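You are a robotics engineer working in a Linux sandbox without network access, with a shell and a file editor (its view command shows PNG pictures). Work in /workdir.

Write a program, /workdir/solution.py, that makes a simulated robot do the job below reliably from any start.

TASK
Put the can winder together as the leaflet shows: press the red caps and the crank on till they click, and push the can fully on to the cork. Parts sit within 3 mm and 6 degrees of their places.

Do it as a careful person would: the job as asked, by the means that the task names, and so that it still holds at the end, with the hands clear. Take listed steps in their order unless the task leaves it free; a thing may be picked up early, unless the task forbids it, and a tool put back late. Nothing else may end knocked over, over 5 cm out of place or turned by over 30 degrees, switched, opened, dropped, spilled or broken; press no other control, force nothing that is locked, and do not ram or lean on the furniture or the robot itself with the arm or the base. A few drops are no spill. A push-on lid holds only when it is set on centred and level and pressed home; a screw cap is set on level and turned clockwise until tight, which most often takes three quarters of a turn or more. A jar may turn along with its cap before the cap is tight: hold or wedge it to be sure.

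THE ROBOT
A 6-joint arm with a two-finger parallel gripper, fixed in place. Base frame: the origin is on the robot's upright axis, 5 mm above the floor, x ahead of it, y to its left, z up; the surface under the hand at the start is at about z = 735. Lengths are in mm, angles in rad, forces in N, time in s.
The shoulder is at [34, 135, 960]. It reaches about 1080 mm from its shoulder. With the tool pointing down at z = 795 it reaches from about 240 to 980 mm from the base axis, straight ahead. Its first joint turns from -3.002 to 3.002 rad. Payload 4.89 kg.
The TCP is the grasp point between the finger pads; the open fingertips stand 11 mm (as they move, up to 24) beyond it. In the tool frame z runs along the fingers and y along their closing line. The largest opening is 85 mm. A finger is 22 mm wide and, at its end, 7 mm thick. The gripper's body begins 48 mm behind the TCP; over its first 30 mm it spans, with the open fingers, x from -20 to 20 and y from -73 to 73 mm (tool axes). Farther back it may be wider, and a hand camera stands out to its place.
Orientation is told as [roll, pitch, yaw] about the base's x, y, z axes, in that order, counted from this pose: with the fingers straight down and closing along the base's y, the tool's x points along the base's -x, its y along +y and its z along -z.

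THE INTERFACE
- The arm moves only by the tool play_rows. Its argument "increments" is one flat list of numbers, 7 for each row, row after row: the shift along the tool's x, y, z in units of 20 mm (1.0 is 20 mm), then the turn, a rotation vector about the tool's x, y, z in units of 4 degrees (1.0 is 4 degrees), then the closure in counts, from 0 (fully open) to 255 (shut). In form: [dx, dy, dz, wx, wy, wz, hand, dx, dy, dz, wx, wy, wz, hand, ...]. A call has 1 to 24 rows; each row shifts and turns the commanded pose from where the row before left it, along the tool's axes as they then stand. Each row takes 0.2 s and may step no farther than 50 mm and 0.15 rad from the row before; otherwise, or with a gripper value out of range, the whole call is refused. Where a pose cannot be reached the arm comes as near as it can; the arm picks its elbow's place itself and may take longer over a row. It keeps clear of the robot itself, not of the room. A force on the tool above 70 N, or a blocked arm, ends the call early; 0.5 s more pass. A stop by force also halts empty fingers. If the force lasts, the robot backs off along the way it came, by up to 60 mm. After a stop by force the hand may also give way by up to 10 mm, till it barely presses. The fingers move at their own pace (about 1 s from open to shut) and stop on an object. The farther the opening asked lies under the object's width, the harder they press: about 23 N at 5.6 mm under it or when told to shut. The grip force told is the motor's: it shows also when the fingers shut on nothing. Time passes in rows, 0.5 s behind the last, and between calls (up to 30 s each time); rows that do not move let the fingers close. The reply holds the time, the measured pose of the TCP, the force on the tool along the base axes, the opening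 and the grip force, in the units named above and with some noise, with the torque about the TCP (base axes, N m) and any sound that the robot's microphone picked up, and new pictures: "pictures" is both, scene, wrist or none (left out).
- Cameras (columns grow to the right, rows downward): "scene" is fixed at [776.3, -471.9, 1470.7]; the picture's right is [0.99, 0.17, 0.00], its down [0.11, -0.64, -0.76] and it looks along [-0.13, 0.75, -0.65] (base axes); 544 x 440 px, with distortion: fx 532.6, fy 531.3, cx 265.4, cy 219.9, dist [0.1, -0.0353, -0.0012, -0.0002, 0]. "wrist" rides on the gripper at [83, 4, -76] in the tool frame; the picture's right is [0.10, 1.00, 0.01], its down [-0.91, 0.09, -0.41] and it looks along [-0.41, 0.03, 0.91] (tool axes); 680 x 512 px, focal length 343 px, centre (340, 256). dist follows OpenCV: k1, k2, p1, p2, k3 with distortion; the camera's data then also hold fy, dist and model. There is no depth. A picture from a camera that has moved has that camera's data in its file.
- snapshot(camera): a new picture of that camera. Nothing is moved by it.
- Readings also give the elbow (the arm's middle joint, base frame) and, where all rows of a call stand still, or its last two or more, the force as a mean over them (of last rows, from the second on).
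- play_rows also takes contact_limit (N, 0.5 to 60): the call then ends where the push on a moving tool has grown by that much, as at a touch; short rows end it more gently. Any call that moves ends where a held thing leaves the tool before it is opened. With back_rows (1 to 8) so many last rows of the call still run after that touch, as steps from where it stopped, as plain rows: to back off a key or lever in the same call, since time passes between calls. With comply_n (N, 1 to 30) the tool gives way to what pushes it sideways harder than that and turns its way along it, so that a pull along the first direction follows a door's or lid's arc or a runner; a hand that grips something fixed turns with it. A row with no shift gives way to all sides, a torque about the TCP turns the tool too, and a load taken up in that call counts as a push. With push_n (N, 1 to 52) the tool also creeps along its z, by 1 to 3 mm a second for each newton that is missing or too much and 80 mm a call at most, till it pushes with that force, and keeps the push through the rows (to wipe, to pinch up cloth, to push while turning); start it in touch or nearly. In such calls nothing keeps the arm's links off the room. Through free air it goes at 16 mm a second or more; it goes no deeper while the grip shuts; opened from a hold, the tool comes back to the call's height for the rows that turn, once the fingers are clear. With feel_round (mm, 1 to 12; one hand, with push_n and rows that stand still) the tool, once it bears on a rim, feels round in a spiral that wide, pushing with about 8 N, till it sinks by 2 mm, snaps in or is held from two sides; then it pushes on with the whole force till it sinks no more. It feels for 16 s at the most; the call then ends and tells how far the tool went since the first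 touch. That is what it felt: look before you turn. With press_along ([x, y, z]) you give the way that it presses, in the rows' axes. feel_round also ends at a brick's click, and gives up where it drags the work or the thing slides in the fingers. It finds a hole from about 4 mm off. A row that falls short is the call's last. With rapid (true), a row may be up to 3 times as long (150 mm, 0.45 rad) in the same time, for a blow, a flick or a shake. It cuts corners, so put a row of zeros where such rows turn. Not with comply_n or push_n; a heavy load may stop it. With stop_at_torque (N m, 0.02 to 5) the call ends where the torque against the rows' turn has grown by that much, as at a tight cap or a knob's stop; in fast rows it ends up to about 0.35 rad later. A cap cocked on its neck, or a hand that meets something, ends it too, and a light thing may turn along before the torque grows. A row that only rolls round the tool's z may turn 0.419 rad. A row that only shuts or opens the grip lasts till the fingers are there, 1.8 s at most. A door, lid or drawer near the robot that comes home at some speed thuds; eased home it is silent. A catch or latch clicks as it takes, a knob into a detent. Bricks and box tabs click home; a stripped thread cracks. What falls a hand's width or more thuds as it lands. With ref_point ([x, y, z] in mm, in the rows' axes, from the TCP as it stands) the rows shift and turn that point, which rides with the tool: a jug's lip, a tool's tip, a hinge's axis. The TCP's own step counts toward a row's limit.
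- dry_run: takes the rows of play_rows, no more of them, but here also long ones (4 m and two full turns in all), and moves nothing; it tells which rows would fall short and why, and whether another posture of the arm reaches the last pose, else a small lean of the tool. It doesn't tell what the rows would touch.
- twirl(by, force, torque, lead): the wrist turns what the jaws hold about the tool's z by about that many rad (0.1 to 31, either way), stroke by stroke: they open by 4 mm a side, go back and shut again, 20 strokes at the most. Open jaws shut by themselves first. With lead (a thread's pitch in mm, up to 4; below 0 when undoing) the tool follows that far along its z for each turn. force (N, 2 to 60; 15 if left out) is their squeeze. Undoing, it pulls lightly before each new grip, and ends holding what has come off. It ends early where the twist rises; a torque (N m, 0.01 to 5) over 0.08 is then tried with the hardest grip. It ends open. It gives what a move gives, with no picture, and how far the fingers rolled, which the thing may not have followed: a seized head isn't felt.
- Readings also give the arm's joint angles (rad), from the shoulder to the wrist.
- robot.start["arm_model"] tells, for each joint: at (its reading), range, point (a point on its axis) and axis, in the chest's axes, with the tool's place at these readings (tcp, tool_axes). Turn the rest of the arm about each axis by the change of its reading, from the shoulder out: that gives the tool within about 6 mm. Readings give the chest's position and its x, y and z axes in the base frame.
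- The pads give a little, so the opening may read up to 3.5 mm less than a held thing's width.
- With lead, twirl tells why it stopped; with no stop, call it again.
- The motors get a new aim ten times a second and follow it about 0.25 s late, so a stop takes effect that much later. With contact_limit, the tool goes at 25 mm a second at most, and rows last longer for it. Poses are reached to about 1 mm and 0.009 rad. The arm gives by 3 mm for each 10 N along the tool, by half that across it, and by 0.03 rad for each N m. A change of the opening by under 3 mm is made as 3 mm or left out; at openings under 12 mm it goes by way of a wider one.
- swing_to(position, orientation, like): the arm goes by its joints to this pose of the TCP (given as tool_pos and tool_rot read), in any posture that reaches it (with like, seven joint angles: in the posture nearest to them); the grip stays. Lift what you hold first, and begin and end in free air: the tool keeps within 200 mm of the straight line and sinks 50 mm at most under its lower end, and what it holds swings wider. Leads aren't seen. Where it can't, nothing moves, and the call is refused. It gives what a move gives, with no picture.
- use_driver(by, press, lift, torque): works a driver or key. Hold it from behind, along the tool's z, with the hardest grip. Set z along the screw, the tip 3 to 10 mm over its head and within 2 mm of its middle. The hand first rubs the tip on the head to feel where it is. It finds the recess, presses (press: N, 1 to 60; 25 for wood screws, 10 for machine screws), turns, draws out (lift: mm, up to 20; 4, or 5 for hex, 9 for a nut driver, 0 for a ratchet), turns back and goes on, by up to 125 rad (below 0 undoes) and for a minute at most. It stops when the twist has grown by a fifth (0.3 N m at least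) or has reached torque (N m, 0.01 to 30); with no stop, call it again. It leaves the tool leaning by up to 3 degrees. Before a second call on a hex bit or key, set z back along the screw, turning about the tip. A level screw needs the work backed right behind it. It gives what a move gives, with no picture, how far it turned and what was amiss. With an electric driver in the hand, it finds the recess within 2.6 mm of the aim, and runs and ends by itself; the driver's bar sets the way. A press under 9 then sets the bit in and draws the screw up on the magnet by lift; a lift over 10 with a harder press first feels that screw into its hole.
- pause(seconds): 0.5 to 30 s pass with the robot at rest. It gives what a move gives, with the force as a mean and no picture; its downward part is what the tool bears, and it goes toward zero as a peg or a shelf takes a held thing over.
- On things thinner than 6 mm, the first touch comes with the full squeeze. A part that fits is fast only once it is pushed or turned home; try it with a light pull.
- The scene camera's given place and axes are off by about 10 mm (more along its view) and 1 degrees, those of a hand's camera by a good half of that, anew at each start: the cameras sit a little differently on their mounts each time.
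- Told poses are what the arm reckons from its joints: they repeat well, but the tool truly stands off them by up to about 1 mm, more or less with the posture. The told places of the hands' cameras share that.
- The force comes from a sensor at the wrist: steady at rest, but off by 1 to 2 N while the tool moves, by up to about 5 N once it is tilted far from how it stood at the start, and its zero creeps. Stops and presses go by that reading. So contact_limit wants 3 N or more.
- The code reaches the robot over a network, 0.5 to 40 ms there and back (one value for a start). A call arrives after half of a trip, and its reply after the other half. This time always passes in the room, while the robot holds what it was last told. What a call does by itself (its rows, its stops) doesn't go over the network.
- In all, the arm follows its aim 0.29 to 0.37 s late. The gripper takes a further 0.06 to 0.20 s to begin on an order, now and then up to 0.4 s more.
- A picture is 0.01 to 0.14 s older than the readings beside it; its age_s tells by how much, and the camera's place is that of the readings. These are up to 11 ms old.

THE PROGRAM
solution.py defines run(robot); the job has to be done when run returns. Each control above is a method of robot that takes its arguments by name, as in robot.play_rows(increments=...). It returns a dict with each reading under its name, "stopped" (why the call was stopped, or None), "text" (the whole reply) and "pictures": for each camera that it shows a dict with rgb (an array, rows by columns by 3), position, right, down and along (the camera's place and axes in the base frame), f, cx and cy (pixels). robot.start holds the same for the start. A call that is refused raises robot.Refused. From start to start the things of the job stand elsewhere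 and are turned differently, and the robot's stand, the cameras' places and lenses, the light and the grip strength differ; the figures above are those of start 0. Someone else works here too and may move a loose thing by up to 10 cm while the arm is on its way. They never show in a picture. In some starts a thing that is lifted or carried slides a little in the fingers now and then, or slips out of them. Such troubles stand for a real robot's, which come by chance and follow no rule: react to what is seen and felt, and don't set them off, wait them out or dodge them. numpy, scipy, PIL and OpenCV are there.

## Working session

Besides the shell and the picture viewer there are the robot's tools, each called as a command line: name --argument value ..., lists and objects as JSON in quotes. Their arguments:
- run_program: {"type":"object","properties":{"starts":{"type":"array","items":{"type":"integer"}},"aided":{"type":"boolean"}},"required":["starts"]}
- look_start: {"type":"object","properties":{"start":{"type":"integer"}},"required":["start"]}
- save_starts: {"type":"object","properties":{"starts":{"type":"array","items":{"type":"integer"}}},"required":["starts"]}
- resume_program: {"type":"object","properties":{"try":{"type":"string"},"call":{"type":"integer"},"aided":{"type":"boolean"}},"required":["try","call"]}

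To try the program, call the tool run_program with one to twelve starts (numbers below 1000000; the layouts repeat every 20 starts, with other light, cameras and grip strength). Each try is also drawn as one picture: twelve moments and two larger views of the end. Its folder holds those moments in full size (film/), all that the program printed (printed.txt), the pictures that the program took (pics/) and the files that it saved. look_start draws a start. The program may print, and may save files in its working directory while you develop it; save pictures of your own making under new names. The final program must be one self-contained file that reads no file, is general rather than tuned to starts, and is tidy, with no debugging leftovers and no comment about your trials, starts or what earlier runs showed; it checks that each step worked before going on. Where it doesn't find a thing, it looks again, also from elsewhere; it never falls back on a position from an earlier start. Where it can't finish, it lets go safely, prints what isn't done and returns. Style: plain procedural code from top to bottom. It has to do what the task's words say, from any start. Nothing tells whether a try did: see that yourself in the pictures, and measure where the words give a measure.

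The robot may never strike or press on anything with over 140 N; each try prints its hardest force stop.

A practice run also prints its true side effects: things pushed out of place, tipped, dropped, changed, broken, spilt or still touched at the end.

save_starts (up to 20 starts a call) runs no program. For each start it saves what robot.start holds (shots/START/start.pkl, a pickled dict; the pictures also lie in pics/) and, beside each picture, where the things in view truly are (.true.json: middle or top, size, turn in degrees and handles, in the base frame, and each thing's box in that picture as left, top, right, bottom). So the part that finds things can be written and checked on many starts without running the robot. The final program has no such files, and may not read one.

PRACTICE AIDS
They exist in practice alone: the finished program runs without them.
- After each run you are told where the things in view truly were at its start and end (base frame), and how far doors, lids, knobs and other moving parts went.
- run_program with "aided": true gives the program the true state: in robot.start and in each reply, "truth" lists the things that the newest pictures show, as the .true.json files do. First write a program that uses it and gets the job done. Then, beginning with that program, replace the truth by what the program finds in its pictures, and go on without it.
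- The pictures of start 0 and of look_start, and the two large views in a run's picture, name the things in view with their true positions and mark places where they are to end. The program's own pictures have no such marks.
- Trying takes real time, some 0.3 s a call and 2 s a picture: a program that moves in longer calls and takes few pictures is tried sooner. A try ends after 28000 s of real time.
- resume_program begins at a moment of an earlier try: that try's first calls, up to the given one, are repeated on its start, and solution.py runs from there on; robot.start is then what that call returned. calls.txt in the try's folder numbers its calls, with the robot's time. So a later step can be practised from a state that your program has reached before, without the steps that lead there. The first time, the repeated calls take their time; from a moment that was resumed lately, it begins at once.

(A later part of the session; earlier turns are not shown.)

```bash
cd /workdir && cat src/00_head.py src/10_geometry.py src/20_solids.py src/30_kit.py src/40_fit.py
```

```text
"""Puts the can winder together in the leaflet's order: posts, spindle, caps, crank, can, guide, spool.

Everything is found by fitting solid models to the hand camera's pictures. Lengths are in mm.
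"""

import itertools
from collections import namedtuple
from types import SimpleNamespace

import cv2
import numpy as np
from numpy.linalg import inv as inverse, norm
from scipy.optimize import least_squares
from scipy.spatial import ConvexHull, KDTree
from scipy.spatial.transform import Rotation


# ---------------------------------------------------------------- geometry

X, Y, Z = np.eye(3)
DEG = np.pi / 180


def unit(v):
    return v / (norm(v, axis=-1, keepdims=True) + 1e-12)


def pose(position=(0, 0, 0), axes=None):
    T = np.eye(4)
    T[:3, 3] = position
    if axes is not None:
        T[:3, :3] = axes
    return T


def turn(rotvec):
    return pose(axes=cv2.Rodrigues(np.asarray(rotvec, float))[0])


def apply(T, points):
    return np.asarray(points, float) @ T[:3, :3].T + T[:3, 3]


def shifted(T, by):
    return pose(T[:3, 3] + by, T[:3, :3])


def rotvec_of(T):
    return Rotation.from_matrix(T[:3, :3]).as_rotvec()


def angle_between(a, b):
    return np.arccos(np.clip(unit(a) @ unit(b), -1, 1))


def heading(v):
    return np.arctan2(v[1], v[0])


def grid(xs, ys):
    x, y = np.meshgrid(xs, ys)
    return np.dstack([x, y, np.zeros(x.shape)])


# ---------------------------------------------------------------- shapes
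# A shape is a union of convex solids, plus curves that show on their faces.


def block(xs, ys, zs):
    return np.array(list(itertools.product(xs, ys, zs)), float)


def bevelled(xs, ys, zs, bevel):
    spans = np.sort([xs, ys, zs])
    return np.vstack([block(*(spans + np.outer(1 - axis, (bevel, -bevel)))) for axis in (X, Y, Z)])


def circle(axis, along, radius, at=(0, 0, 0), sides=32):
    a = np.arange(sides)[:, None] * 2 * np.pi / sides
    return at + axis * along + radius * (np.roll(axis, 1) * np.cos(a) + np.roll(axis, 2) * np.sin(a))


def lathe(axis, profile, at=(0, 0, 0), sides=32):
    return np.vstack([circle(axis, along, radius, at, sides) for along, radius in profile])


def rectangle(centre, size):
    return centre + np.array([[-1, -1, 0], [1, -1, 0], [1, 1, 0], [-1, 1, 0]]) * [*size, 0] / 2


def outside(planes, points):
    """About how far the points lie outside a convex solid."""
    return (points @ planes[:, :3].T + planes[:, 3]).max(-1)


def make_shape(solids, curves=(), spacing=2.0):
    """Gives a shape's face planes, points along its edges and points all over its skin."""
    hulls = [ConvexHull(corners) for corners in solids]
    planes = [np.unique(hull.equations.round(6), axis=0) for hull in hulls]
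    edges, skin = [], []
    for k, hull in enumerate(hulls):
        normals = hull.equations[:, :3]
        for i, triangle in enumerate(hull.simplices):
            corners = hull.points[triangle]
            n = int(np.ptp(corners, axis=0).max() / spacing) + 1
            skin.append(np.array([[a, b, n - a - b] for a in range(n + 1) for b in range(n + 1 - a)]) @ corners / n)
            for opposite, j in enumerate(hull.neighbors[i]):
                if i < j and normals[i] @ normals[j] < 0.9999:
                    a, b = np.delete(corners, opposite, axis=0)
                    edges.append((a, b, normals[i], normals[j], normals[i] @ normals[j] < 0.5, k))
    for loop, normal in curves:
        for a, b in zip(loop, np.roll(loop, 1, axis=0)):
            facing = unit((a + b) / 2 - loop.mean(0)) if normal is None else normal
            edges.append((a, b, facing, facing, True, None))
    samples = []
    for a, b, first, second, sharp, owner in edges:
        length = norm(b - a)
        n = max(1, round(length / spacing))
        points = a + (np.arange(n)[:, None] + 0.5) / n * (b - a)
        for k, solid in enumerate(planes):
            if owner not in (k, None):
                points = points[outside(solid, points) > 0.05]
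        samples += [[*p, *unit(b - a), *first, *second, sharp, min(1, length / n / spacing)] for p in points]
    samples, skin = np.array(samples), np.vstack(skin)
    skin = skin[np.unique(np.round(skin / (2.5 * spacing)), axis=0, return_index=True)[1]]
    corners = np.vstack(solids)
    low, high = corners.min(0), corners.max(0)
    return dict(solids=solids, planes=planes, corners=corners, low=low, high=high, middle=(low + high) / 2,
                radius=norm(high - low) / 2, skin=skin, points=samples[:, :3], tangents=samples[:, 3:6],
                first=samples[:, 6:9], second=samples[:, 9:12], sharp=samples[:, 12] > 0, weights=samples[:, 13])


# ---------------------------------------------------------------- the kit
# Nominal sizes; the kit at hand is measured and they are scaled to it. The base's frame has x along the
# spindle toward the can and z = 0 on the work board. A part's frame is parallel to it once the part is mounted.

SLAB_TOP, SOCKET_FLOOR, BOARD_THICKNESS = 30, 12, 9
POST_SOCKETS, GUIDE_SOCKET, SPOOL_PIN = ((-95, -40), (-5, -40)), (10, 46), (75, 42)
POST_HEIGHT, SLOT_FLOOR, SHAFT_RADIUS, CAP_SKIRT, CAP_TOP, PIN_TOP = 107.5, 87.7, 5, 9.9, 16.9, 80.5
COLLAR_FACE, SLEEVE_MIDDLE, SLEEVE_RADIUS, CORK_START, CORK_END = 17.7, 82, 9.9, 152.2, 221.8
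CAN_MOUTH, CRANK_THROW = 153.9, 45
BASE_ON_BOARD, SPINDLE_CRADLE, CAN_CRADLE = (10, 10, 0), (-376.5, -90.5, 25), (249, -85, 25)


def kit_shapes(scale):
    knob = (0, 0, -CRANK_THROW)
    prongs = [np.vstack([block((-10, 10), (k * 5.4, k * 22), (SLOT_FLOOR, POST_HEIGHT - 2.7)),
                         block((-8.5, 8.5), (k * 6.9, k * 20.5), (POST_HEIGHT,))]) for k in (-1, 1)]
    walls = [block(xs, (k * inner, k * 25.4), (0, CAP_SKIRT)) for k in (-1, 1)
             for xs, inner in (((-13.4, -10.4), 12.8), ((-10.4, 10.4), 22.4), ((10.4, 13.4), 12.8))]
    sockets = [rectangle((*at, SLAB_TOP), (20.7, 44.7)) for at in POST_SOCKETS]
    sockets.append(rectangle((*GUIDE_SOCKET, SLAB_TOP), (28.6, 18.7)))
    forks = [block((x - 4, x + 4), ys, (-25, top)) + SPINDLE_CRADLE
             for x in (37, 133) for ys, top in (((-17, -5.5), 4), ((-5.5, 5.5), -5.5), ((5.5, 17), 4))]
    rails = [block((-20, 20), (k * 17, k * 25), (-25, -18)) + CAN_CRADLE for k in (-1, 1)]
    designs = {
        "base": ([block((-120, 120), (-80, 80), (6.2, SLAB_TOP)),
                  lathe(Z, [(SLAB_TOP, 5), (PIN_TOP - 2, 5), (PIN_TOP, 3.5)], (*SPOOL_PIN, 0), 16)],
                 [(loop, Z) for loop in sockets], 3),
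        "board": ([block((-400, 400), (-140, 140), (-BOARD_THICKNESS, 0))], [], 8),
        "cradles": (forks + rails, [], 2),
        "post": ([np.vstack([block((-7.5, 7.5), (-19.5, 19.5), (0,)), block((-10, 10), (-22, 22), (3, SLOT_FLOOR))])]
                 + prongs, [], 2),
        "spindle": ([lathe(X, [(0, 3.5), (1.5, SHAFT_RADIUS), (CORK_START, SHAFT_RADIUS)], sides=16),
                     lathe(X, [(COLLAR_FACE, 8.8), (22.3, 8.8)], sides=20),
                     lathe(X, [(49, 8.4), (50.5, SLEEVE_RADIUS), (113.5, SLEEVE_RADIUS), (115, 8.4)], sides=20),
                     lathe(X, [(CORK_START, 19.5), (154.2, 21.5), (215.3, 21.5), (CORK_END, 17.3)])], [], 2),
        "cap": ([bevelled((-13.4, 13.4), (-25.4, 25.4), (CAP_SKIRT, CAP_TOP), 0.7),
                 block((-9, 9), (-4.6, 4.6), (4, CAP_SKIRT))] + walls, [(rectangle(Z * CAP_TOP, (25.6, 49.4)), Z)], 2),
        "crank": ([lathe(X, [(0, 12), (-19.5, 12)], sides=24),
                   np.vstack([block((-10, -19.2), (-11.6, 11.6), (-7,)),
                              lathe(X, [(-10, 11.6), (-19.2, 11.6)], knob, 24)]),
                   lathe(X, [(-19.2, 8.3), (-25.2, 12.1), (-48.6, 12.1), (-51.2, 9.3)], knob, 24)],
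                  [(circle(X, 0, 5.8, sides=16), X), (circle(X, -19.5, 5.8, sides=16), -X)], 2),
        "can": ([lathe(X, [(0, 25), (69.3, 25), (72, 23.2)])],
                [(circle(X, 6.5, 25.05), None), (circle(X, 0, 21.8), -X)], 2),
        "guide": ([np.vstack([block((-11.5, 11.5), (-6.4, 6.4), (0,)), block((-13.8, 13.8), (-8.7, 8.7), (3, 69.7))]),
                   lathe(Y, [(-1, 8.8), (0, 9.4), (1, 8.8)], (0, 0, 81.8), 20)], [], 2),
        "spool": ([lathe(Z, [(0, 25.4), (0.6, 26), (59, 26), (59.6, 25.4)])],
                  [(circle(Z, 59.6, 6, sides=16), Z), (circle(Z, 0, 6, sides=16), -Z)], 2),
    }
    shapes = {name: make_shape([s * scale for s in solids], [(c * scale, n) for c, n in curves], spacing)
              for name, (solids, curves, spacing) in designs.items()}
    sheet = np.vstack([block((-210, 210), (0, 1), (0,)), block((-210, 210), (147, 148), (265,))])
    shapes["leaflet"] = make_shape([sheet, block((-210, 210), (0, 190), (0, 2))], spacing=5)
    return shapes


# For each kind of part: the directions that point up when it rests (the likeliest first), the middle of
# the piece whose colour gives it away, and the axis and order of its symmetry.
KINDS = {
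    "spindle": dict(ups=[(0.07, 0, 1)], marker=(186, 0, 0), axis=X, order=24),
    "can": dict(ups=[Z, X, -X], marker=(36, 0, 0), axis=X, order=24),
    "guide": dict(ups=[Z, Y, X], marker=(0, 0, 35), axis=Z, order=2),
    "cap": dict(ups=[Z, -Z, X, Y], marker=(0, 0, 10), axis=Z, order=2),
    "crank": dict(ups=[Y, -Y, (-1, 0, 0.22), (1, 0, -0.6), X, Z], marker=(-36, 0, -CRANK_THROW), axis=X, order=1),
    "spool": dict(ups=[Z, X], marker=(0, 0, 30), axis=Z, order=24),
    "post": dict(ups=[Z, X, Y, -Z], marker=(0, 0, 50), axis=Z, order=2),
}


# ---------------------------------------------------------------- fitting shapes to pictures
# A view is a picture with its camera's pose. A body is a pair (shape, 4x4 matrix with the scale in it).


def project(view, points):
    """Pixels of points that are given in the camera's frame."""
    return points[..., :2] / np.maximum(points[..., 2:], 1) * view["f"] + view["centre"]


def pixels(view, points):
    return project(view, apply(inverse(view["camera"]), points))


def sample(image, uv):
    uv = uv.astype(np.float32)
    return cv2.remap(image, uv[..., 0], uv[..., 1], cv2.INTER_LINEAR, borderMode=cv2.BORDER_REPLICATE)


def in_sight(view, uv):
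    """Which pixels are in the picture and not behind the hand."""
    height, width = view["clear"].shape
    u, v = np.clip(uv[..., 0], 0, width - 1), np.clip(uv[..., 1], 0, height - 1)
    return view["clear"][v.round().astype(int), u.round().astype(int)]


def hidden(shape, eye, points, grow):
    """Which points lie behind the shape as seen from the eye, all in the shape's frame."""
    behind = np.zeros(len(points), bool)
    sight, middle = points - eye, shape["middle"] - eye
    nearest = sight * np.clip(sight @ middle / (sight ** 2).sum(1), 0, 1)[:, None]
    near = ((nearest - middle) ** 2).sum(1) < (shape["radius"] + abs(grow)) ** 2
    for planes in shape["planes"] if near.any() else ():
        start = planes[:, :3] @ eye + planes[:, 3] - grow
        rate = sight[near] @ planes[:, :3].T
        rate[abs(rate) < 1e-9] = 1e-9
        crossing = -start / rate
        enters = np.where(rate < 0, crossing, 0).max(1, initial=0)
        leaves = np.where(rate > 0, crossing, 1).min(1, initial=1)
        behind[near] |= enters < leaves
    return behind


def visible_edges(shape, to_camera, view, others, anywhere=False):
    """Indices of the shape's edge points that the view shows, and which of them are on the outline."""
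    eye = inverse(to_camera)[:3, 3]
    sight = eye - shape["points"]
    first, second = (sight * shape["first"]).sum(1) > 0, (sight * shape["second"]).sum(1) > 0
    seen = apply(to_camera, shape["points"])
    drawn = ((first != second) | (shape["sharp"] & first)) & (seen[:, 2] > 15)
    drawn &= abs((unit(sight) * shape["tangents"]).sum(1)) < 0.97
    chosen = np.flatnonzero(drawn & (anywhere | in_sight(view, project(view, seen))))
    chosen = chosen[~hidden(shape, eye, shape["points"][chosen], -0.1)]
    for other, placed in others:
        to_other = inverse(placed) @ view["camera"]
        chosen = chosen[~hidden(other, to_other[:3, 3], apply(to_other, seen[chosen] * 0.985), 0.5)]
    return chosen, (first != second)[chosen]


def find_edges(view, uv, normal, reach):
    """Offset along each normal to the likeliest colour edge, and that edge's strength."""
    steps = np.arange(-np.ceil(reach) - 2, np.ceil(reach) + 3)
    along = normal[:, None, ::-1] * [-1, 1]
    line = uv[:, None] + steps[None, :, None] * normal[:, None]
    profiles = np.array([sum(sample(layer["tones"], line + k * along) for k in (-2.4, -1.2, 0, 1.2, 2.4)) / 5
                         for layer in view.get("layers", [view])])
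    slope = norm(profiles[:, :, 2:] - profiles[:, :, :-2], axis=3).min(0)
    left, middle, right = slope[:, :-2], slope[:, 1:-1], slope[:, 2:]
    merit = (middle >= left) * (middle > right) * middle / (middle + 25) * np.exp(-(steps[2:-2] / reach) ** 2)
    best = np.arange(len(uv)), merit.argmax(1)
    left, middle, right = left[best], middle[best], right[best]
    fraction = np.clip(0.5 * (right - left) / np.maximum(2 * middle - left - right, 1e-6), -0.5, 0.5)
    return steps[2:-2][best[1]] + fraction, middle * (merit[best] > 0)


def match_edges(shape, to_camera, view, others, reach):
    chosen, outline = visible_edges(shape, to_camera, view, others)
    if len(chosen) < 5:
        return None
    points = shape["points"][chosen]
    uv = project(view, apply(to_camera, points))
    ahead = project(view, apply(to_camera, points + shape["tangents"][chosen] * 0.5))
    normal = unit(ahead - uv)[:, ::-1] * [-1, 1]
    offset, strength = find_edges(view, uv, normal, reach)
    return dict(view=view, points=points, normal=normal, found=uv + normal * offset[:, None], offset=offset,
                clarity=strength ** 2 / (strength ** 2 + 8 ** 2), outline=outline,
                weights=shape["weights"][chosen])


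def refine(shape, views, placing, spread, reaches, others=()):
    """Finds the parameters x for which placing(x, view) lays the shape's edges on those of the pictures.

    x is expected near zero, within spread. Also gives the share of the edges that are matched."""
    spread = np.asarray(spread, float)
    x = np.zeros(len(spread))
    for reach in reaches:
        matches = [match_edges(shape, placing(x, view), view, others, reach) for view in views]
        matches = [m for m in matches if m]
        if not matches:
            return x, 0.0

        def misses(x):
            gaps = [project(m["view"], apply(placing(x, m["view"]), m["points"])) - m["found"] for m in matches]
            return (np.vstack(gaps) * normal).sum(1)

        normal, clarity, outline, weights = (np.concatenate([m[key] for m in matches])
                                             for key in ("normal", "clarity", "outline", "weights"))
        miss = misses(x)
        J = np.array([(misses(x + step) - miss) / 1e-5 for step in np.eye(len(x)) * 1e-5]).T
        for width in (reach, reach / 2, reach / 4, reach / 4):
            w = 0.2 * weights * clarity / (1 + (miss / width) ** 2) ** 2
            step = -np.linalg.solve(J.T @ (J * w[:, None]) + np.diag(spread ** -2), J.T @ (w * miss) + x / spread ** 2)
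            x, miss = x + step, miss + J @ step
    counts = weights * np.where(outline, 1, 0.3)
    return x, (counts * clarity * np.exp(-(miss / 1.2) ** 2)).sum() / (counts.sum() + 2)


def nudged(T, x, about):
    """T shifted by x[:3] and turned by x[3:6] about a point."""
    return pose(about + x[:3]) @ turn(x[3:6]) @ pose(-about) @ T


def scaling(factor):
    return np.diag([factor, factor, factor, 1.0])


def fit_pose(shape, T, views, spread, reaches=(6, 4, 2.5, 2), others=(), axes=np.eye(4)):
    """The pose near T that fits the views best, and how well. The spread holds along and about the given axes."""
    middle, frame = apply(T, shape["middle"]), np.kron(np.eye(2), axes[:3, :3])
    x, quality = refine(shape, views, lambda x, view: inverse(view["camera"]) @ nudged(T, frame @ x, middle),
                        spread, reaches, others)
    return nudged(T, frame @ x, middle), quality


def edge_maps(view, shrink):
    """For eight directions, how clearly an edge runs through or near each pixel of the shrunken picture."""
    if ("edges", shrink) not in view and "layers" in view:
        view["edges", shrink] = np.min([edge_maps(layer, shrink) for layer in view["layers"]], axis=0)
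    if ("edges", shrink) not in view:
        small = cv2.resize(view["tones"], None, fx=1 / shrink, fy=1 / shrink, interpolation=cv2.INTER_AREA)
        du, dv = (cv2.Sobel(small, -1, *order, scale=0.25) for order in ((1, 0), (0, 1)))
        uu, vv, uv = (du * du).sum(2), (dv * dv).sum(2), (du * dv).sum(2)
        direction, clarity = 0.5 * np.arctan2(2 * uv, uu - vv), (uu + vv) / (uu + vv + 22 ** 2)
        maps = [clarity * np.cos(direction - k * np.pi / 8) ** 10 for k in range(8)]
        maps = [cv2.GaussianBlur(cv2.dilate(m, np.ones((3, 3))), (0, 0), 1.0) for m in maps]
        view["edges", shrink] = np.array(maps, np.float16)
    return view["edges", shrink]


def rate_shifts(shape, T, shifts, views, others=(), tint=None):
    """For each shift of the pose T, how well the shape's edges, and its colour if given, agree with the views."""
    total, weight = np.zeros(len(shifts)), np.full(len(shifts), 10.0)
    for view in views:
        to_camera = inverse(view["camera"]) @ T
        chosen, outline = visible_edges(shape, to_camera, view, others, anywhere=True)
        if len(chosen) < 5:
            continue
        length = np.cumsum(shape["weights"][chosen] * np.where(outline, 1, 0.5))
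        picks = np.searchsorted(length, np.linspace(0, length[-1], 60, endpoint=False))
        chosen, outline = chosen[picks], outline[picks]
        points = apply(to_camera, shape["points"][chosen])
        along, outward = (project(view, points + 0.2 * v[chosen] @ to_camera[:3, :3].T) - project(view, points)
                          for v in (shape["tangents"], shape["first"] + shape["second"]))
        normal = unit(along)[:, ::-1] * [-1, 1]
        normal *= np.where((normal * outward).sum(1) < 0, -1, 1)[:, None]
        uv = project(view, points + (shifts @ view["camera"][:3, :3])[:, None])
        shrink = int(2 ** np.clip(np.round(np.log2(1.3 * view["f"] / points[:, 2].mean())), 0, 2))
        maps = edge_maps(view, shrink)
        u, v = np.clip((uv + 0.5) // shrink, 0, np.array(maps.shape[:0:-1]) - 1).astype(int).transpose(2, 0, 1)
        merit = maps[np.round(heading(normal.T) * 8 / np.pi).astype(int) % 8, v, u].astype(float)
        if tint is not None:
            within, without = (sample(tint(view), uv + side * 3 * shrink * normal) for side in (-1, 1))
            merit = merit * (0.3 + 0.7 * within) + 0.5 * (within - outline * without)
        seen = in_sight(view, uv)
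        total, weight = total + (merit * seen).sum(1), weight + seen.sum(1)
    return total / weight


def best_placings(shape, poses, radius, views, others=(), tint=None, keep=1, axes=np.eye(4)):
    """Slides each pose over a disc in the x-y plane of the axes; gives the best few outcomes."""
    shifts = grid(*[np.arange(-radius, radius + 1, 4)] * 2).reshape(-1, 3)
    shifts = shifts[norm(shifts, axis=1) <= radius + 2] @ axes[:3, :3].T
    outcomes = []
    for T in poses:
        merit = rate_shifts(shape, T, shifts, views, others, tint)
        outcomes.append((merit.max(), shifted(T, shifts[merit.argmax()])))
    return [T for _, T in sorted(outcomes, key=lambda outcome: -outcome[0])[:keep]]
```

```bash
cd /workdir && cat src/60_views.py src/65_find.py src/70_survey.py
```

```text
# ---------------------------------------------------------------- looking


def make_view(picture):
    axes = Rotation.from_matrix(np.array([picture["right"], picture["down"], picture["along"]]).T).as_matrix()
    rgb, f, centre = picture["rgb"], picture["f"], np.array([picture["cx"], picture["cy"]]) - 0.5
    if picture.get("dist") is not None:
        lens = np.array([[f, 0, centre[0]], [0, picture["fy"], centre[1]], [0, 0, 1]])
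        plain = np.array([[f, 0, centre[0]], [0, f, centre[1]], [0, 0, 1]])
        rgb = cv2.undistort(rgb, lens, np.asarray(picture["dist"], float), None, plain)
    frame = np.zeros(rgb.shape[:2], bool)
    frame[5:-5, 5:-5] = True
    told = pose(picture["position"], axes)
    return dict(told=told, camera=told, f=f, centre=centre, frame=frame, clear=frame,
                tones=cv2.GaussianBlur(rgb.astype(np.float32), (0, 0), 0.7))


def correct_view(job, view, margin=3):
    """Applies the camera's calibration to a hand view and blanks out the fingers."""
    view["camera"] = view["told"] @ job.camera_error
    clear = view["frame"].astype(np.uint8)
    for corners in box_corners(hand_boxes(view["opening"])[:8] + [[-margin], [margin]]):
        cv2.fillConvexPoly(clear, cv2.convexHull(pixels(view, apply(view["tool"], corners)).astype(np.int32)), 0)
    view["clear"] = clear > 0
    return view


def hand_view(job):
    """What the hand camera sees now."""
    if "wrist" not in (job.reply.get("pictures") or {}):
        play(job, [], rest=1, pictures="wrist")
    view = make_view(job.reply["pictures"]["wrist"])
    view.update(tool=job.tool, opening=job.reply["grip_width"])
    return correct_view(job, view)


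def aimed_at(job, target, distance, bearing, dip):
    """The tool pose from which the hand camera looks at the target along a bearing, dipped below the level."""
    sight = job.mount[:3, :3] @ unit(Z - 0.15 * Y)
    T = turn(Z * bearing) @ turn(Y * (dip - np.arctan2(sight[2], -sight[0]))) @ TOOL_DOWN
    return shifted(T, target - apply(T, job.mount[:3, 3] + sight * distance))


def viewpoint(job, target, distance, bearing, dip, lowest=15, subject=None):
    """A free, reachable pose with an open line of sight to the target, as like the one asked for as may be."""
    points = obstacles(job)
    changes = itertools.product((0, 30, 60, 110), np.arange(-165, 181, 15), np.arange(-40, 21, 10))
    for farther, swung, dipped in sorted(changes, key=lambda c: (c[0] / 40) ** 2 + (c[1] / 30) ** 2 + (c[2] / 12) ** 2):
        if not 20 * DEG <= dip + dipped * DEG <= 90 * DEG:
            continue
        T = aimed_at(job, target, distance + farther, bearing + swung * DEG, dip + dipped * DEG)
        boxes = hand_boxes(FULL_OPENING)
        if not (reachable(job, T) and inside_room(job, T) and ground_clearance(job, T, boxes) > lowest):
            continue
        eye = (T @ job.mount)[:3, 3]
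        line = np.array([eye, target + unit(eye - target) * 40])
        lines = [(shape, apply(inverse(placed), line)) for shape, placed in bodies(job, but=[subject])]
        if subject is not None and any(hidden(shape, ends[0], ends[1:], 3)[0] for shape, ends in lines):
            continue
        if clearance(T, boxes, points) > 15:
            return T
    return None


def inside_room(job, T):
    """Whether the wrist stays over the work place, off the walls beside and behind it."""
    x, y, _ = apply(inverse(job.board) @ T, (0, 0, -job.arm.tool))
    return x > -500 and y < 270


def look_at(job, target, distance, bearing, dip, **limits):
    """A list with one view of the target, or an empty one. The bearing is counted from the board's x axis."""
    T = viewpoint(job, target, distance, bearing * DEG + heading(job.board[:3, 0]), dip * DEG, **limits)
    if T is None:
        return []
    travel(job, T, pictures="wrist")
    return [hand_view(job)] if norm((job.tool - T)[:3, 3]) < 60 else []


# ---------------------------------------------------------------- finding the parts

SURE, PLAUSIBLE = 0.62, 0.42


def ramp(values, low, high):
    return np.clip((values - low) / (high - low), 0, 1)


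def hues(tones):
    """Redness, yellowness and lightness, on scales that shading hardly shifts the first two along."""
    red, green, blue = np.moveaxis(np.log(tones + 8), -1, 0)
    return np.array([red - green, green - blue, green])


def tint_of(job, kind, view):
    """How much each pixel looks like a part of this kind, from 0 to 1."""
    if ("tint", kind) in view:
        return view["tint", kind]
    colour = hues(cv2.GaussianBlur(view["tones"], (0, 0), 1))
    red, yellow, light = colour - job.board_hues[:, None, None]
    fine = np.log(view["tones"][..., 1] + 8)
    grain = cv2.medianBlur(cv2.blur(abs(fine - cv2.medianBlur(fine, 5)), (5, 5)), 5)
    grain /= np.median(grain) + 0.001
    warm = ramp(red, 0.15, 0.27) * ramp(red, 0.85, 0.7)
    off_table = norm((colour - job.table_hues[:, None, None]) * [[[1]], [[1]], [[0.25]]], axis=0)
    steel = ramp(red, 0.04, 0.1) * ramp(red, 0.4, 0.3) * ramp(yellow, 0.5, 0.38) * ramp(off_table, 0.04, 0.1)
    if kind == "cap":
        tint = ramp(red, 0.6, 0.8)
    elif kind == "guide":
        tint = ramp(yellow - red, 0.35, 0.55) * ramp(red, 0.1, 0)
    elif kind == "crank":
        black = ramp(red, 0.04, 0.1) * ramp(red, 0.35, 0.27) * ramp(light, 0.5, 0.2)
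        tint = np.maximum(ramp(yellow - 0.4 * red, 0.42, 0.65) * ramp(red, 0, 0.1), 0.6 * black)
    elif kind == "post":
        tint = warm * ramp(job.table_hues[2] - colour[2], 0.1, 0.5)
    elif kind == "can":
        tint = np.maximum(steel, ramp(red, 0.6, 0.8) * ramp(yellow, 0.6, 0.9)).clip(0.2)
    else:
        tint = warm * (0.3 + 0.7 * ramp(grain, 1.2, 2.5))
        if kind == "spindle":
            tint = np.maximum(tint, 0.6 * steel)
    view["tint", kind] = tint.astype(np.float32)
    return view["tint", kind]


def surface_height(job, points):
    """Height of what a loose thing would lie on at these points: the base, the board or the table."""
    on_base = (abs(apply(inverse(job.base.pose), points)[..., :2]) < job.base.shape["high"][:2]).all(-1)
    return ground_height(job, points) + on_base * SLAB_TOP * job.scale


def uprighted(T, up, about):
    """T tipped about a point so that its direction `up` points straight up."""
    now = T[:3, :3] @ unit(np.array(up, float))
    axis = np.cross(now, Z) if now[2] > -0.9999 else X
    return nudged(T, np.r_[0, 0, 0, unit(axis) * angle_between(now, Z)], about)


def resting_pose(job, part, up, yaw=0.0):
    """The part at rest on the plane z = 0, its marker over the origin."""
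    T = turn(Z * yaw) @ uprighted(np.eye(4), up, np.zeros(3))
    x, y, _ = apply(T, np.array(KINDS[part.kind]["marker"]) * job.scale)
    return shifted(T, (-x, -y, -apply(T, part.shape["corners"])[:, 2].min()))


def turnings(job, part, up, step=7):
    """All the ways round that the part can rest with that side up, its rim a step apart."""
    kind = KINDS[part.kind]
    span = 2 * np.pi / (kind["order"] if abs(unit(np.array(up)) @ kind["axis"]) > 0.999 else 1)
    radius = np.hypot(*apply(resting_pose(job, part, up), part.shape["corners"])[:, :2].T).max()
    return [resting_pose(job, part, up, yaw) for yaw in np.arange(0, span, step / radius)]


def likely_spots(job, part, up, views, near, radius):
    """Spots on the surface over which the views agree on seeing the part's colour: vote and spot, the best first."""
    cells = apply(job.board, grid(np.arange(-600, 680, 6), np.arange(-420, 380, 6)))
    cells[..., 2] = surface_height(job, cells)
    marker = apply(resting_pose(job, part, up), np.array(KINDS[part.kind]["marker"]) * job.scale)
    votes, counts = 0, 0.7
    for view in views:
        free = np.ones(view["clear"].shape, np.float32)
        for shape, T in bodies(job, but=[part, job.base, job.work_board]):
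            for corners in shape["solids"]:
                if apply(inverse(view["camera"]) @ T, corners)[:, 2].min() > 10:
                    cv2.fillConvexPoly(free, cv2.convexHull(pixels(view, apply(T, corners)).astype(np.int32)), 0)
        uv = pixels(view, cells + marker)
        seen = in_sight(view, uv) * sample(free, uv)
        votes, counts = votes + seen * sample(tint_of(job, part.kind, view), uv), counts + seen
    on_base = cells[..., 2] > job.board[2, 3] + 1
    votes = (votes / counts * np.where(on_base, 0.7, 1)).astype(np.float32)
    votes = cv2.GaussianBlur(votes, (0, 0), 1.5) - 0.8 * cv2.GaussianBlur(votes, (0, 0), 7)
    peaks = (votes == cv2.dilate(votes, np.ones((7, 7)))) & (votes > 0.08) & ~under_leaflet(job, cells)
    peaks &= norm((cells - near)[..., :2], axis=2) < radius
    return sorted(zip(votes[peaks], cells[peaks]), key=lambda entry: -entry[0])


def under_leaflet(job, points):
    local, shape = apply(inverse(job.leaflet.pose), points)[..., :2], job.leaflet.shape
    return ((local > shape["low"][:2] + 10) & (local < shape["high"][:2] - 10)).all(-1)


def overlaps(job, part, T):
    """Whether the part at this pose would be inside another thing, or behind the leaflet."""
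    points = apply(T, part.shape["middle"] + 0.8 * (part.shape["skin"][::3] - part.shape["middle"]))
    if under_leaflet(job, points.mean(0)):
        return True
    for shape, placed in bodies(job, but=[part]):
        local = apply(inverse(placed), points)
        if norm(local - shape["middle"], axis=1).min() < shape["radius"]:
            if np.any([outside(planes, local) < 0 for planes in shape["planes"]], axis=0).mean() > 0.2:
                return True
    return False


def colour_share(job, part, T, views):
    """How much of the part, if it were at this pose, would have the right colour."""
    points = apply(T, part.shape["skin"][::4])
    values = []
    for view in views:
        uv = pixels(view, points)
        values.extend(sample(tint_of(job, part.kind, view), uv[None])[0][in_sight(view, uv)])
    return np.sum(values) / (len(values) + 1)


def fit_loose(job, part, T, views):
    """Fits a loose part near the pose T. Gives how sure the fit is, and the pose.

    A sure fit is seen in two views, has the part's colour and isn't sunk into the ground."""
    others = bodies(job, but=[part, job.work_board])
    T, _ = fit_pose(part.shape, T, views, (8, 8, 4, 0.1, 0.1, 0.2), (7, 5, 4), others)
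    T, quality = fit_pose(part.shape, T, views, (4, 4, 3, 0.1, 0.1, 0.1), (4, 3, 2), others)
    if overlaps(job, part, T):
        return 0.0, T
    corners = apply(T, part.shape["corners"])
    quality *= ramp(len(showing(views, apply(T, part.shape["middle"]))), -1.5, 2)
    quality *= ramp((ground_height(job, corners, rim=-3) - corners[:, 2]).max(), 14, 4)
    return quality * ramp(colour_share(job, part, T, views), -0.1, 0.35), T


def improved(job, part, quality, T, views):
    """Tilts and shifts a fitted part about, for as long as that leads to a better fit."""
    steps = np.diag([8, 8, 8, *[min(0.3, 10 / part.shape["radius"])] * 3])
    for _ in range(5):
        sizes = (1, -1) if quality > SURE else (1, -1, 2, -2)
        fits = [fit_loose(job, part, T @ nudged(np.eye(4), size * step, part.shape["middle"]), views)
                for size in sizes for step in steps]
        best = max(fits, key=lambda fit: fit[0])
        if best[0] < quality + 0.02:
            break
        quality, T = best
    return quality, T


def band_lightness(job, T, views):
    """How light the can's wall is next to its mouth, if it is at this pose; there it has a black band."""
    ring = circle(X, 3.2, 25) * job.scale
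    values = []
    for view in views:
        facing = (unit(apply(inverse(T), view["camera"][:3, 3]) - ring) * unit(ring * [0, 1, 1])).sum(1) > 0.3
        uv = pixels(view, apply(T, ring))
        values.extend(sample(view["tones"], uv[None])[0, facing & in_sight(view, uv), 1])
    return np.mean(values or [255])


def settled(job, part, quality, T, views):
    """Decides which way round a found part is, and levels its pose if it lies flat."""
    shape, kind = part.shape, KINDS[part.kind]
    flipped = T @ nudged(np.eye(4), np.r_[0, 0, 0, np.roll(kind["axis"], 1) * np.pi], shape["middle"])
    fits = [(quality, T), fit_loose(job, part, flipped, views)]
    quality, T = max(fits, key=lambda fit: -band_lightness(job, fit[1], views) if part.kind == "can" else fit[0])
    if part.kind == "spool" and T[2, 2] < 0:
        T = T @ nudged(np.eye(4), np.r_[0, 0, 0, X * np.pi], shape["middle"])
    if kind["order"] > 2:
        side = np.roll(kind["axis"], 2 if kind["axis"] is X else 1)
        upward = T[2, :3]
        T = T @ turn(kind["axis"] * np.arctan2(upward @ np.cross(kind["axis"], side), upward @ side))
    up = max((X, Y, Z, -X, -Y, -Z), key=lambda axis: T[2, :3] @ axis)
    if angle_between(T[2, :3], up) < (2 if part.kind == "spindle" else 5) * DEG:
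        T, _ = fit_pose(shape, uprighted(T, up, apply(T, shape["middle"])), views, (3, 3, 3, 1e-4, 1e-4, 0.05),
                        (3, 2), bodies(job, but=[part, job.work_board]))
    return quality, T


def showing(views, point):
    """The views that have the point in sight, the nearest first."""
    return sorted((view for view in views if in_sight(view, pixels(view, point))),
                  key=lambda view: norm(view["camera"][:3, 3] - point))


# Each of the three ways to search yields sets of poses at which the part may be, the likeliest set first,
# each with how far off it may be.


def resting_trials(job, part, views, near, radius, depth):
    """The part in its cradle, or flat on the surface where its colour shows."""
    kind = KINDS[part.kind]
    cradle = {"spindle": SPINDLE_CRADLE, "can": np.subtract(CAN_CRADLE, kind["marker"])}.get(part.kind)
    if cradle is not None:
        yield [job.board @ pose(np.array(cradle) * job.scale)], 20
    spots = [(rank + order, spot, up) for order, up in enumerate(kind["ups"])
             for rank, (_, spot) in enumerate(likely_spots(job, part, up, views, near, radius)[:depth])]
    for _, spot, up in sorted(spots, key=lambda entry: entry[0]):
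        slack = 0.75 * part.shape["radius"] if part.kind in ("post", "guide") and up[2] == 0 else 20
        yield [shifted(T, spot) for T in turnings(job, part, up)], slack


def leaning_trials(job, part, views, near, radius, depth):
    """The part propped up at any slant where its colour shows."""
    ups, spots = [], []
    for up in unit(block(*[np.linspace(-1, 1, 12)] * 3)):
        twins = [T[:3, :3] @ up for T in equals(part, np.eye(4))]
        if not ups or np.inner(ups, twins).max() < np.cos(16 * DEG):
            ups.append(up)
    voted = [entry for up in KINDS[part.kind]["ups"] for entry in likely_spots(job, part, up, views, near, radius)]
    for _, spot in sorted(voted, key=lambda entry: -entry[0])[:depth]:
        if all(norm((spot - other)[:2]) > 35 for other in spots):
            spots.append(spot)
            for floor in np.unique([ground_height(job, spot), spot[2]]):
                yield [shifted(T, (*spot[:2], floor)) for up in ups for T in turnings(job, part, up, 10)], 40


def combing_trials(job, part, views, near, radius, depth):
    """The part flat on the surface anywhere, whatever the colour there."""
    tiles = apply(job.base.pose, grid(np.arange(-560, 641, 80), np.arange(-360, 281, 80))).reshape(-1, 3)
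    tiles[:, 2] = surface_height(job, tiles)
    for tile in sorted(tiles, key=lambda tile: norm(tile - near)):
        if norm(tile - near) < radius and len(showing(views, tile)) > 1 and not under_leaflet(job, tile):
            yield [shifted(T, tile) for up in KINDS[part.kind]["ups"][:depth] for T in turnings(job, part, up)], 56


def search(job, part, views, near, radius=np.inf, depth=5, trials=resting_trials):
    """Seeks a loose part in the views, within a radius about a place.

    Gives the finds, the best first: how sure each is, and its pose."""
    shape, others = part.shape, bodies(job, but=[part, job.work_board])
    found = [] if part.pose is None else [fit_loose(job, part, part.pose, views)]
    tint = None if trials is combing_trials else lambda view: tint_of(job, part.kind, view)
    for poses, slack in trials(job, part, views, near, radius, depth):
        if any(quality >= SURE for quality, _ in found):
            break
        nearest = showing(views, apply(poses[0], shape["middle"]))
        placings = best_placings(shape, poses, slack, nearest[:4], others, tint, keep=3 + len(poses) // 200)
        found += [fit_loose(job, part, T, nearest[:6]) for T in placings]
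    finds = []
    for quality, T in sorted(found, key=lambda fit: -fit[0])[:5]:
        if quality > 0.2 and all(quality < SURE for quality, _ in finds):
            nearest = showing(views, apply(T, shape["middle"]))[:5]
            finds.append(settled(job, part, *improved(job, part, quality, T, nearest), nearest))
    DEBUG('search', part.kind, len(found), np.round(sorted(f[0] for f in found)[::-1][:5], 2), np.round([f[0] for f in finds], 2))
    return sorted(finds, key=lambda fit: -fit[0]) or [(0.0, None)]


# ---------------------------------------------------------------- finding the work place

TABLE_HEIGHT_GUESS = 738  # only for aiming the first looks; the true height is measured


def rough_board(job, views):
    """Rough pose of the work board: the long dark blue patch on the table, its y axis away from the robot."""
    cell = 10
    cells = grid(np.arange(-700, 1400, cell), np.arange(-1300, 1300, cell)) + Z * (TABLE_HEIGHT_GUESS + BOARD_THICKNESS)
    votes, counts = 0, 0
    for view in views:
        red, green, blue = np.log(view["tones"] + 8).transpose(2, 0, 1)
        uv = pixels(view, cells)
        seen = in_sight(view, uv)
        blueness = sample(blue + 0.5 * green - 1.7 * red, uv)
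        dull, deep = np.percentile(blueness[seen], (40, 97))
        votes, counts = votes + seen * (np.clip((blueness - dull) / (deep - dull), 0, 1) - 0.3), counts + seen
    votes = (votes / np.maximum(counts, 1)).astype(np.float32)
    offsets = grid(*[np.arange(-480, 481, cell)] * 2)
    half = job.shapes["board"]["high"][:2]
    trials = []
    for yaw in np.arange(0, 180, 2) * DEG:
        local = apply(turn(-Z * yaw), offsets)[..., :2]
        stencil = 2.0 * (abs(local) < half).all(2) - (abs(local) < half + 50).all(2)
        stencil[(abs(local) < job.shapes["base"]["high"][:2]).all(2)] = -1
        match = cv2.filter2D(votes, -1, stencil, borderType=cv2.BORDER_CONSTANT)
        trials.append((match.max(), pose(cells.reshape(-1, 3)[match.argmax()]) @ turn(Z * yaw)))
    board = max(trials, key=lambda trial: trial[0])[1]
    return board if board[:3, 1] @ board[:3, 3] > 0 else board @ turn(Z * np.pi)


def make_thing(job, kind, T=None):
    thing = SimpleNamespace(kind=kind, shape=job.shapes[kind], pose=T, step=None, home=False)
    job.things.append(thing)
    return thing


SURVEY = (  # aim on the board, distance, bearing and dip in degrees
    ((10, 10, 30), 430, 90, 65), ((-300, 0, 0), 400, 135, 65), ((-300, 0, 0), 380, 80, 75),
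    ((10, 10, 30), 270, 10, 50), ((10, 10, 30), 215, 90, 80), ((10, 10, 30), 270, 90, 40),
    ((10, 10, 30), 270, 170, 50), ((250, -20, 0), 420, 90, 70), ((330, 0, 0), 420, 20, 70),
    ((130, -150, 0), 420, 10, 75))
OUTSKIRTS = (
    ((400, 250, 0), 420, 70, 55), ((520, 50, 0), 450, 20, 50), ((480, -200, 0), 450, 0, 60),
    ((200, -280, 0), 420, 0, 80), ((-100, -280, 0), 420, 0, 80), ((-400, -220, 0), 420, 150, 75),
    ((-400, 220, 0), 420, 110, 60))


def survey_views(job, stations):
    views = []
    for aim, distance, bearing, dip in stations:
        views += look_at(job, apply(job.board, aim), distance, bearing, dip, lowest=135)
    return views


def calibrate(job, views):
    """Finds the base's pose, the kit's scale and the error in the hand camera's told pose, all from the base."""
    shape = kit_shapes(1)["base"]
    guess, radius, turns, sightings = job.board @ pose(BASE_ON_BOARD), 100, np.arange(-10, 11, 2), []
    for view in views:
        if in_sight(view, pixels(view, apply(guess, job.shapes["base"]["points"]))).mean() < 0.35:
            continue
        poses = [guess @ pose(Z * lift) @ turn(Z * a * DEG) for a in turns for lift in (-20, -10, 0, 10, 20)]
        T, quality = max((fit_pose(job.shapes["base"], T, [view], (20, 20, 20, 0.02, 0.02, 0.05), (8, 6, 4, 3, 2))
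                          for T in best_placings(job.shapes["base"], poses, radius, [view], keep=3)),
                         key=lambda fit: fit[1])
        DEBUG("sighting", quality, T[:3, 3], heading(T[:3, 0]) / DEG)
        if quality > 0.65:
            sightings.append((view, pixels(view, apply(T, shape["corners"][:8] * job.scale))))
            if len(sightings) == 1:
                guess, radius, turns = pose(T[:3, 3]) @ turn(Z * heading(T[:3, 0])), 60, (-1.5, 0, 1.5)
    if len(sightings) < 4:
        return None
    spread = np.array([50, 50, 50, 0.0005, 0.0005, 0.1, 0.05, 8, 8, 8, 0.015, 0.015, 0.015])

    def placing(x, view):
        camera = view["told"] @ pose(x[7:10]) @ turn(x[10:])
        return inverse(camera) @ nudged(guess, x, guess[:3, 3]) @ scaling(job.scale + x[6])

    def misses(x):
        gaps = [project(view, apply(placing(x, view), shape["corners"][:8])) - uv for view, uv in sightings]
        return np.r_[np.ravel(gaps), x / spread]

    rough = least_squares(misses, np.zeros(13), loss="soft_l1", x_scale=spread).x
    x, quality = refine(shape, views, lambda x, view: placing(rough + x, view), spread, (4, 3, 2, 2))
    x += rough
    if quality < 0.6:
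        return None
    job.scale, job.camera_error = job.scale + x[6], pose(x[7:10]) @ turn(x[10:])
    job.shapes, job.mount = kit_shapes(job.scale), job.mount @ job.camera_error
    base = nudged(guess, x, guess[:3, 3])
    DEBUG('calibrate', len(sightings), quality, x[6:10], x[10:] / DEG)
    return pose(base[:3, 3]) @ turn(Z * heading(base[:3, 0]))


def hues_at(views, points):
    samples = []
    for view in views:
        uv = pixels(view, points)
        samples.extend(sample(view["tones"], uv)[in_sight(view, uv)])
    return np.median(hues(np.array(samples)), axis=1)


def map_fixtures(job, base, views):
    """Enters the base, the board with its cradles and the leaflet, and notes the colours of board and table."""
    job.things = []
    job.base = make_thing(job, "base", base)
    job.board, _ = fit_pose(job.shapes["board"], base @ pose(-np.array(BASE_ON_BOARD) * job.scale), views,
                            (20, 20, 0.01, 1e-5, 1e-5, 0.03), (12, 8, 4, 2), bodies(job))
    make_thing(job, "cradles", job.board)
    shape = job.shapes["leaflet"]
    behind = job.board @ pose((0, job.shapes["board"]["high"][1] + 20, -BOARD_THICKNESS * job.scale))
    T = best_placings(shape, [behind @ turn(Z * a * DEG) for a in range(-6, 7)], 90, views, bodies(job))[0]
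    T, _ = fit_pose(shape, T, views, (9, 9, 2, 0.01, 0.001, 0.02), others=bodies(job))
    DEBUG('leaflet', _, (inverse(behind) @ T)[:3, 3])
    job.leaflet = make_thing(job, "leaflet", T)
    job.work_board = make_thing(job, "board", job.board)
    job.board_hues = hues_at(views, apply(job.board, grid(np.r_[-350:-140:10, 160:350:10], np.arange(-120, 121, 10))))
    job.table_hues = hues_at(views, apply(job.board, grid(np.arange(-450, 451, 20), np.arange(-250, -160, 20))))
```

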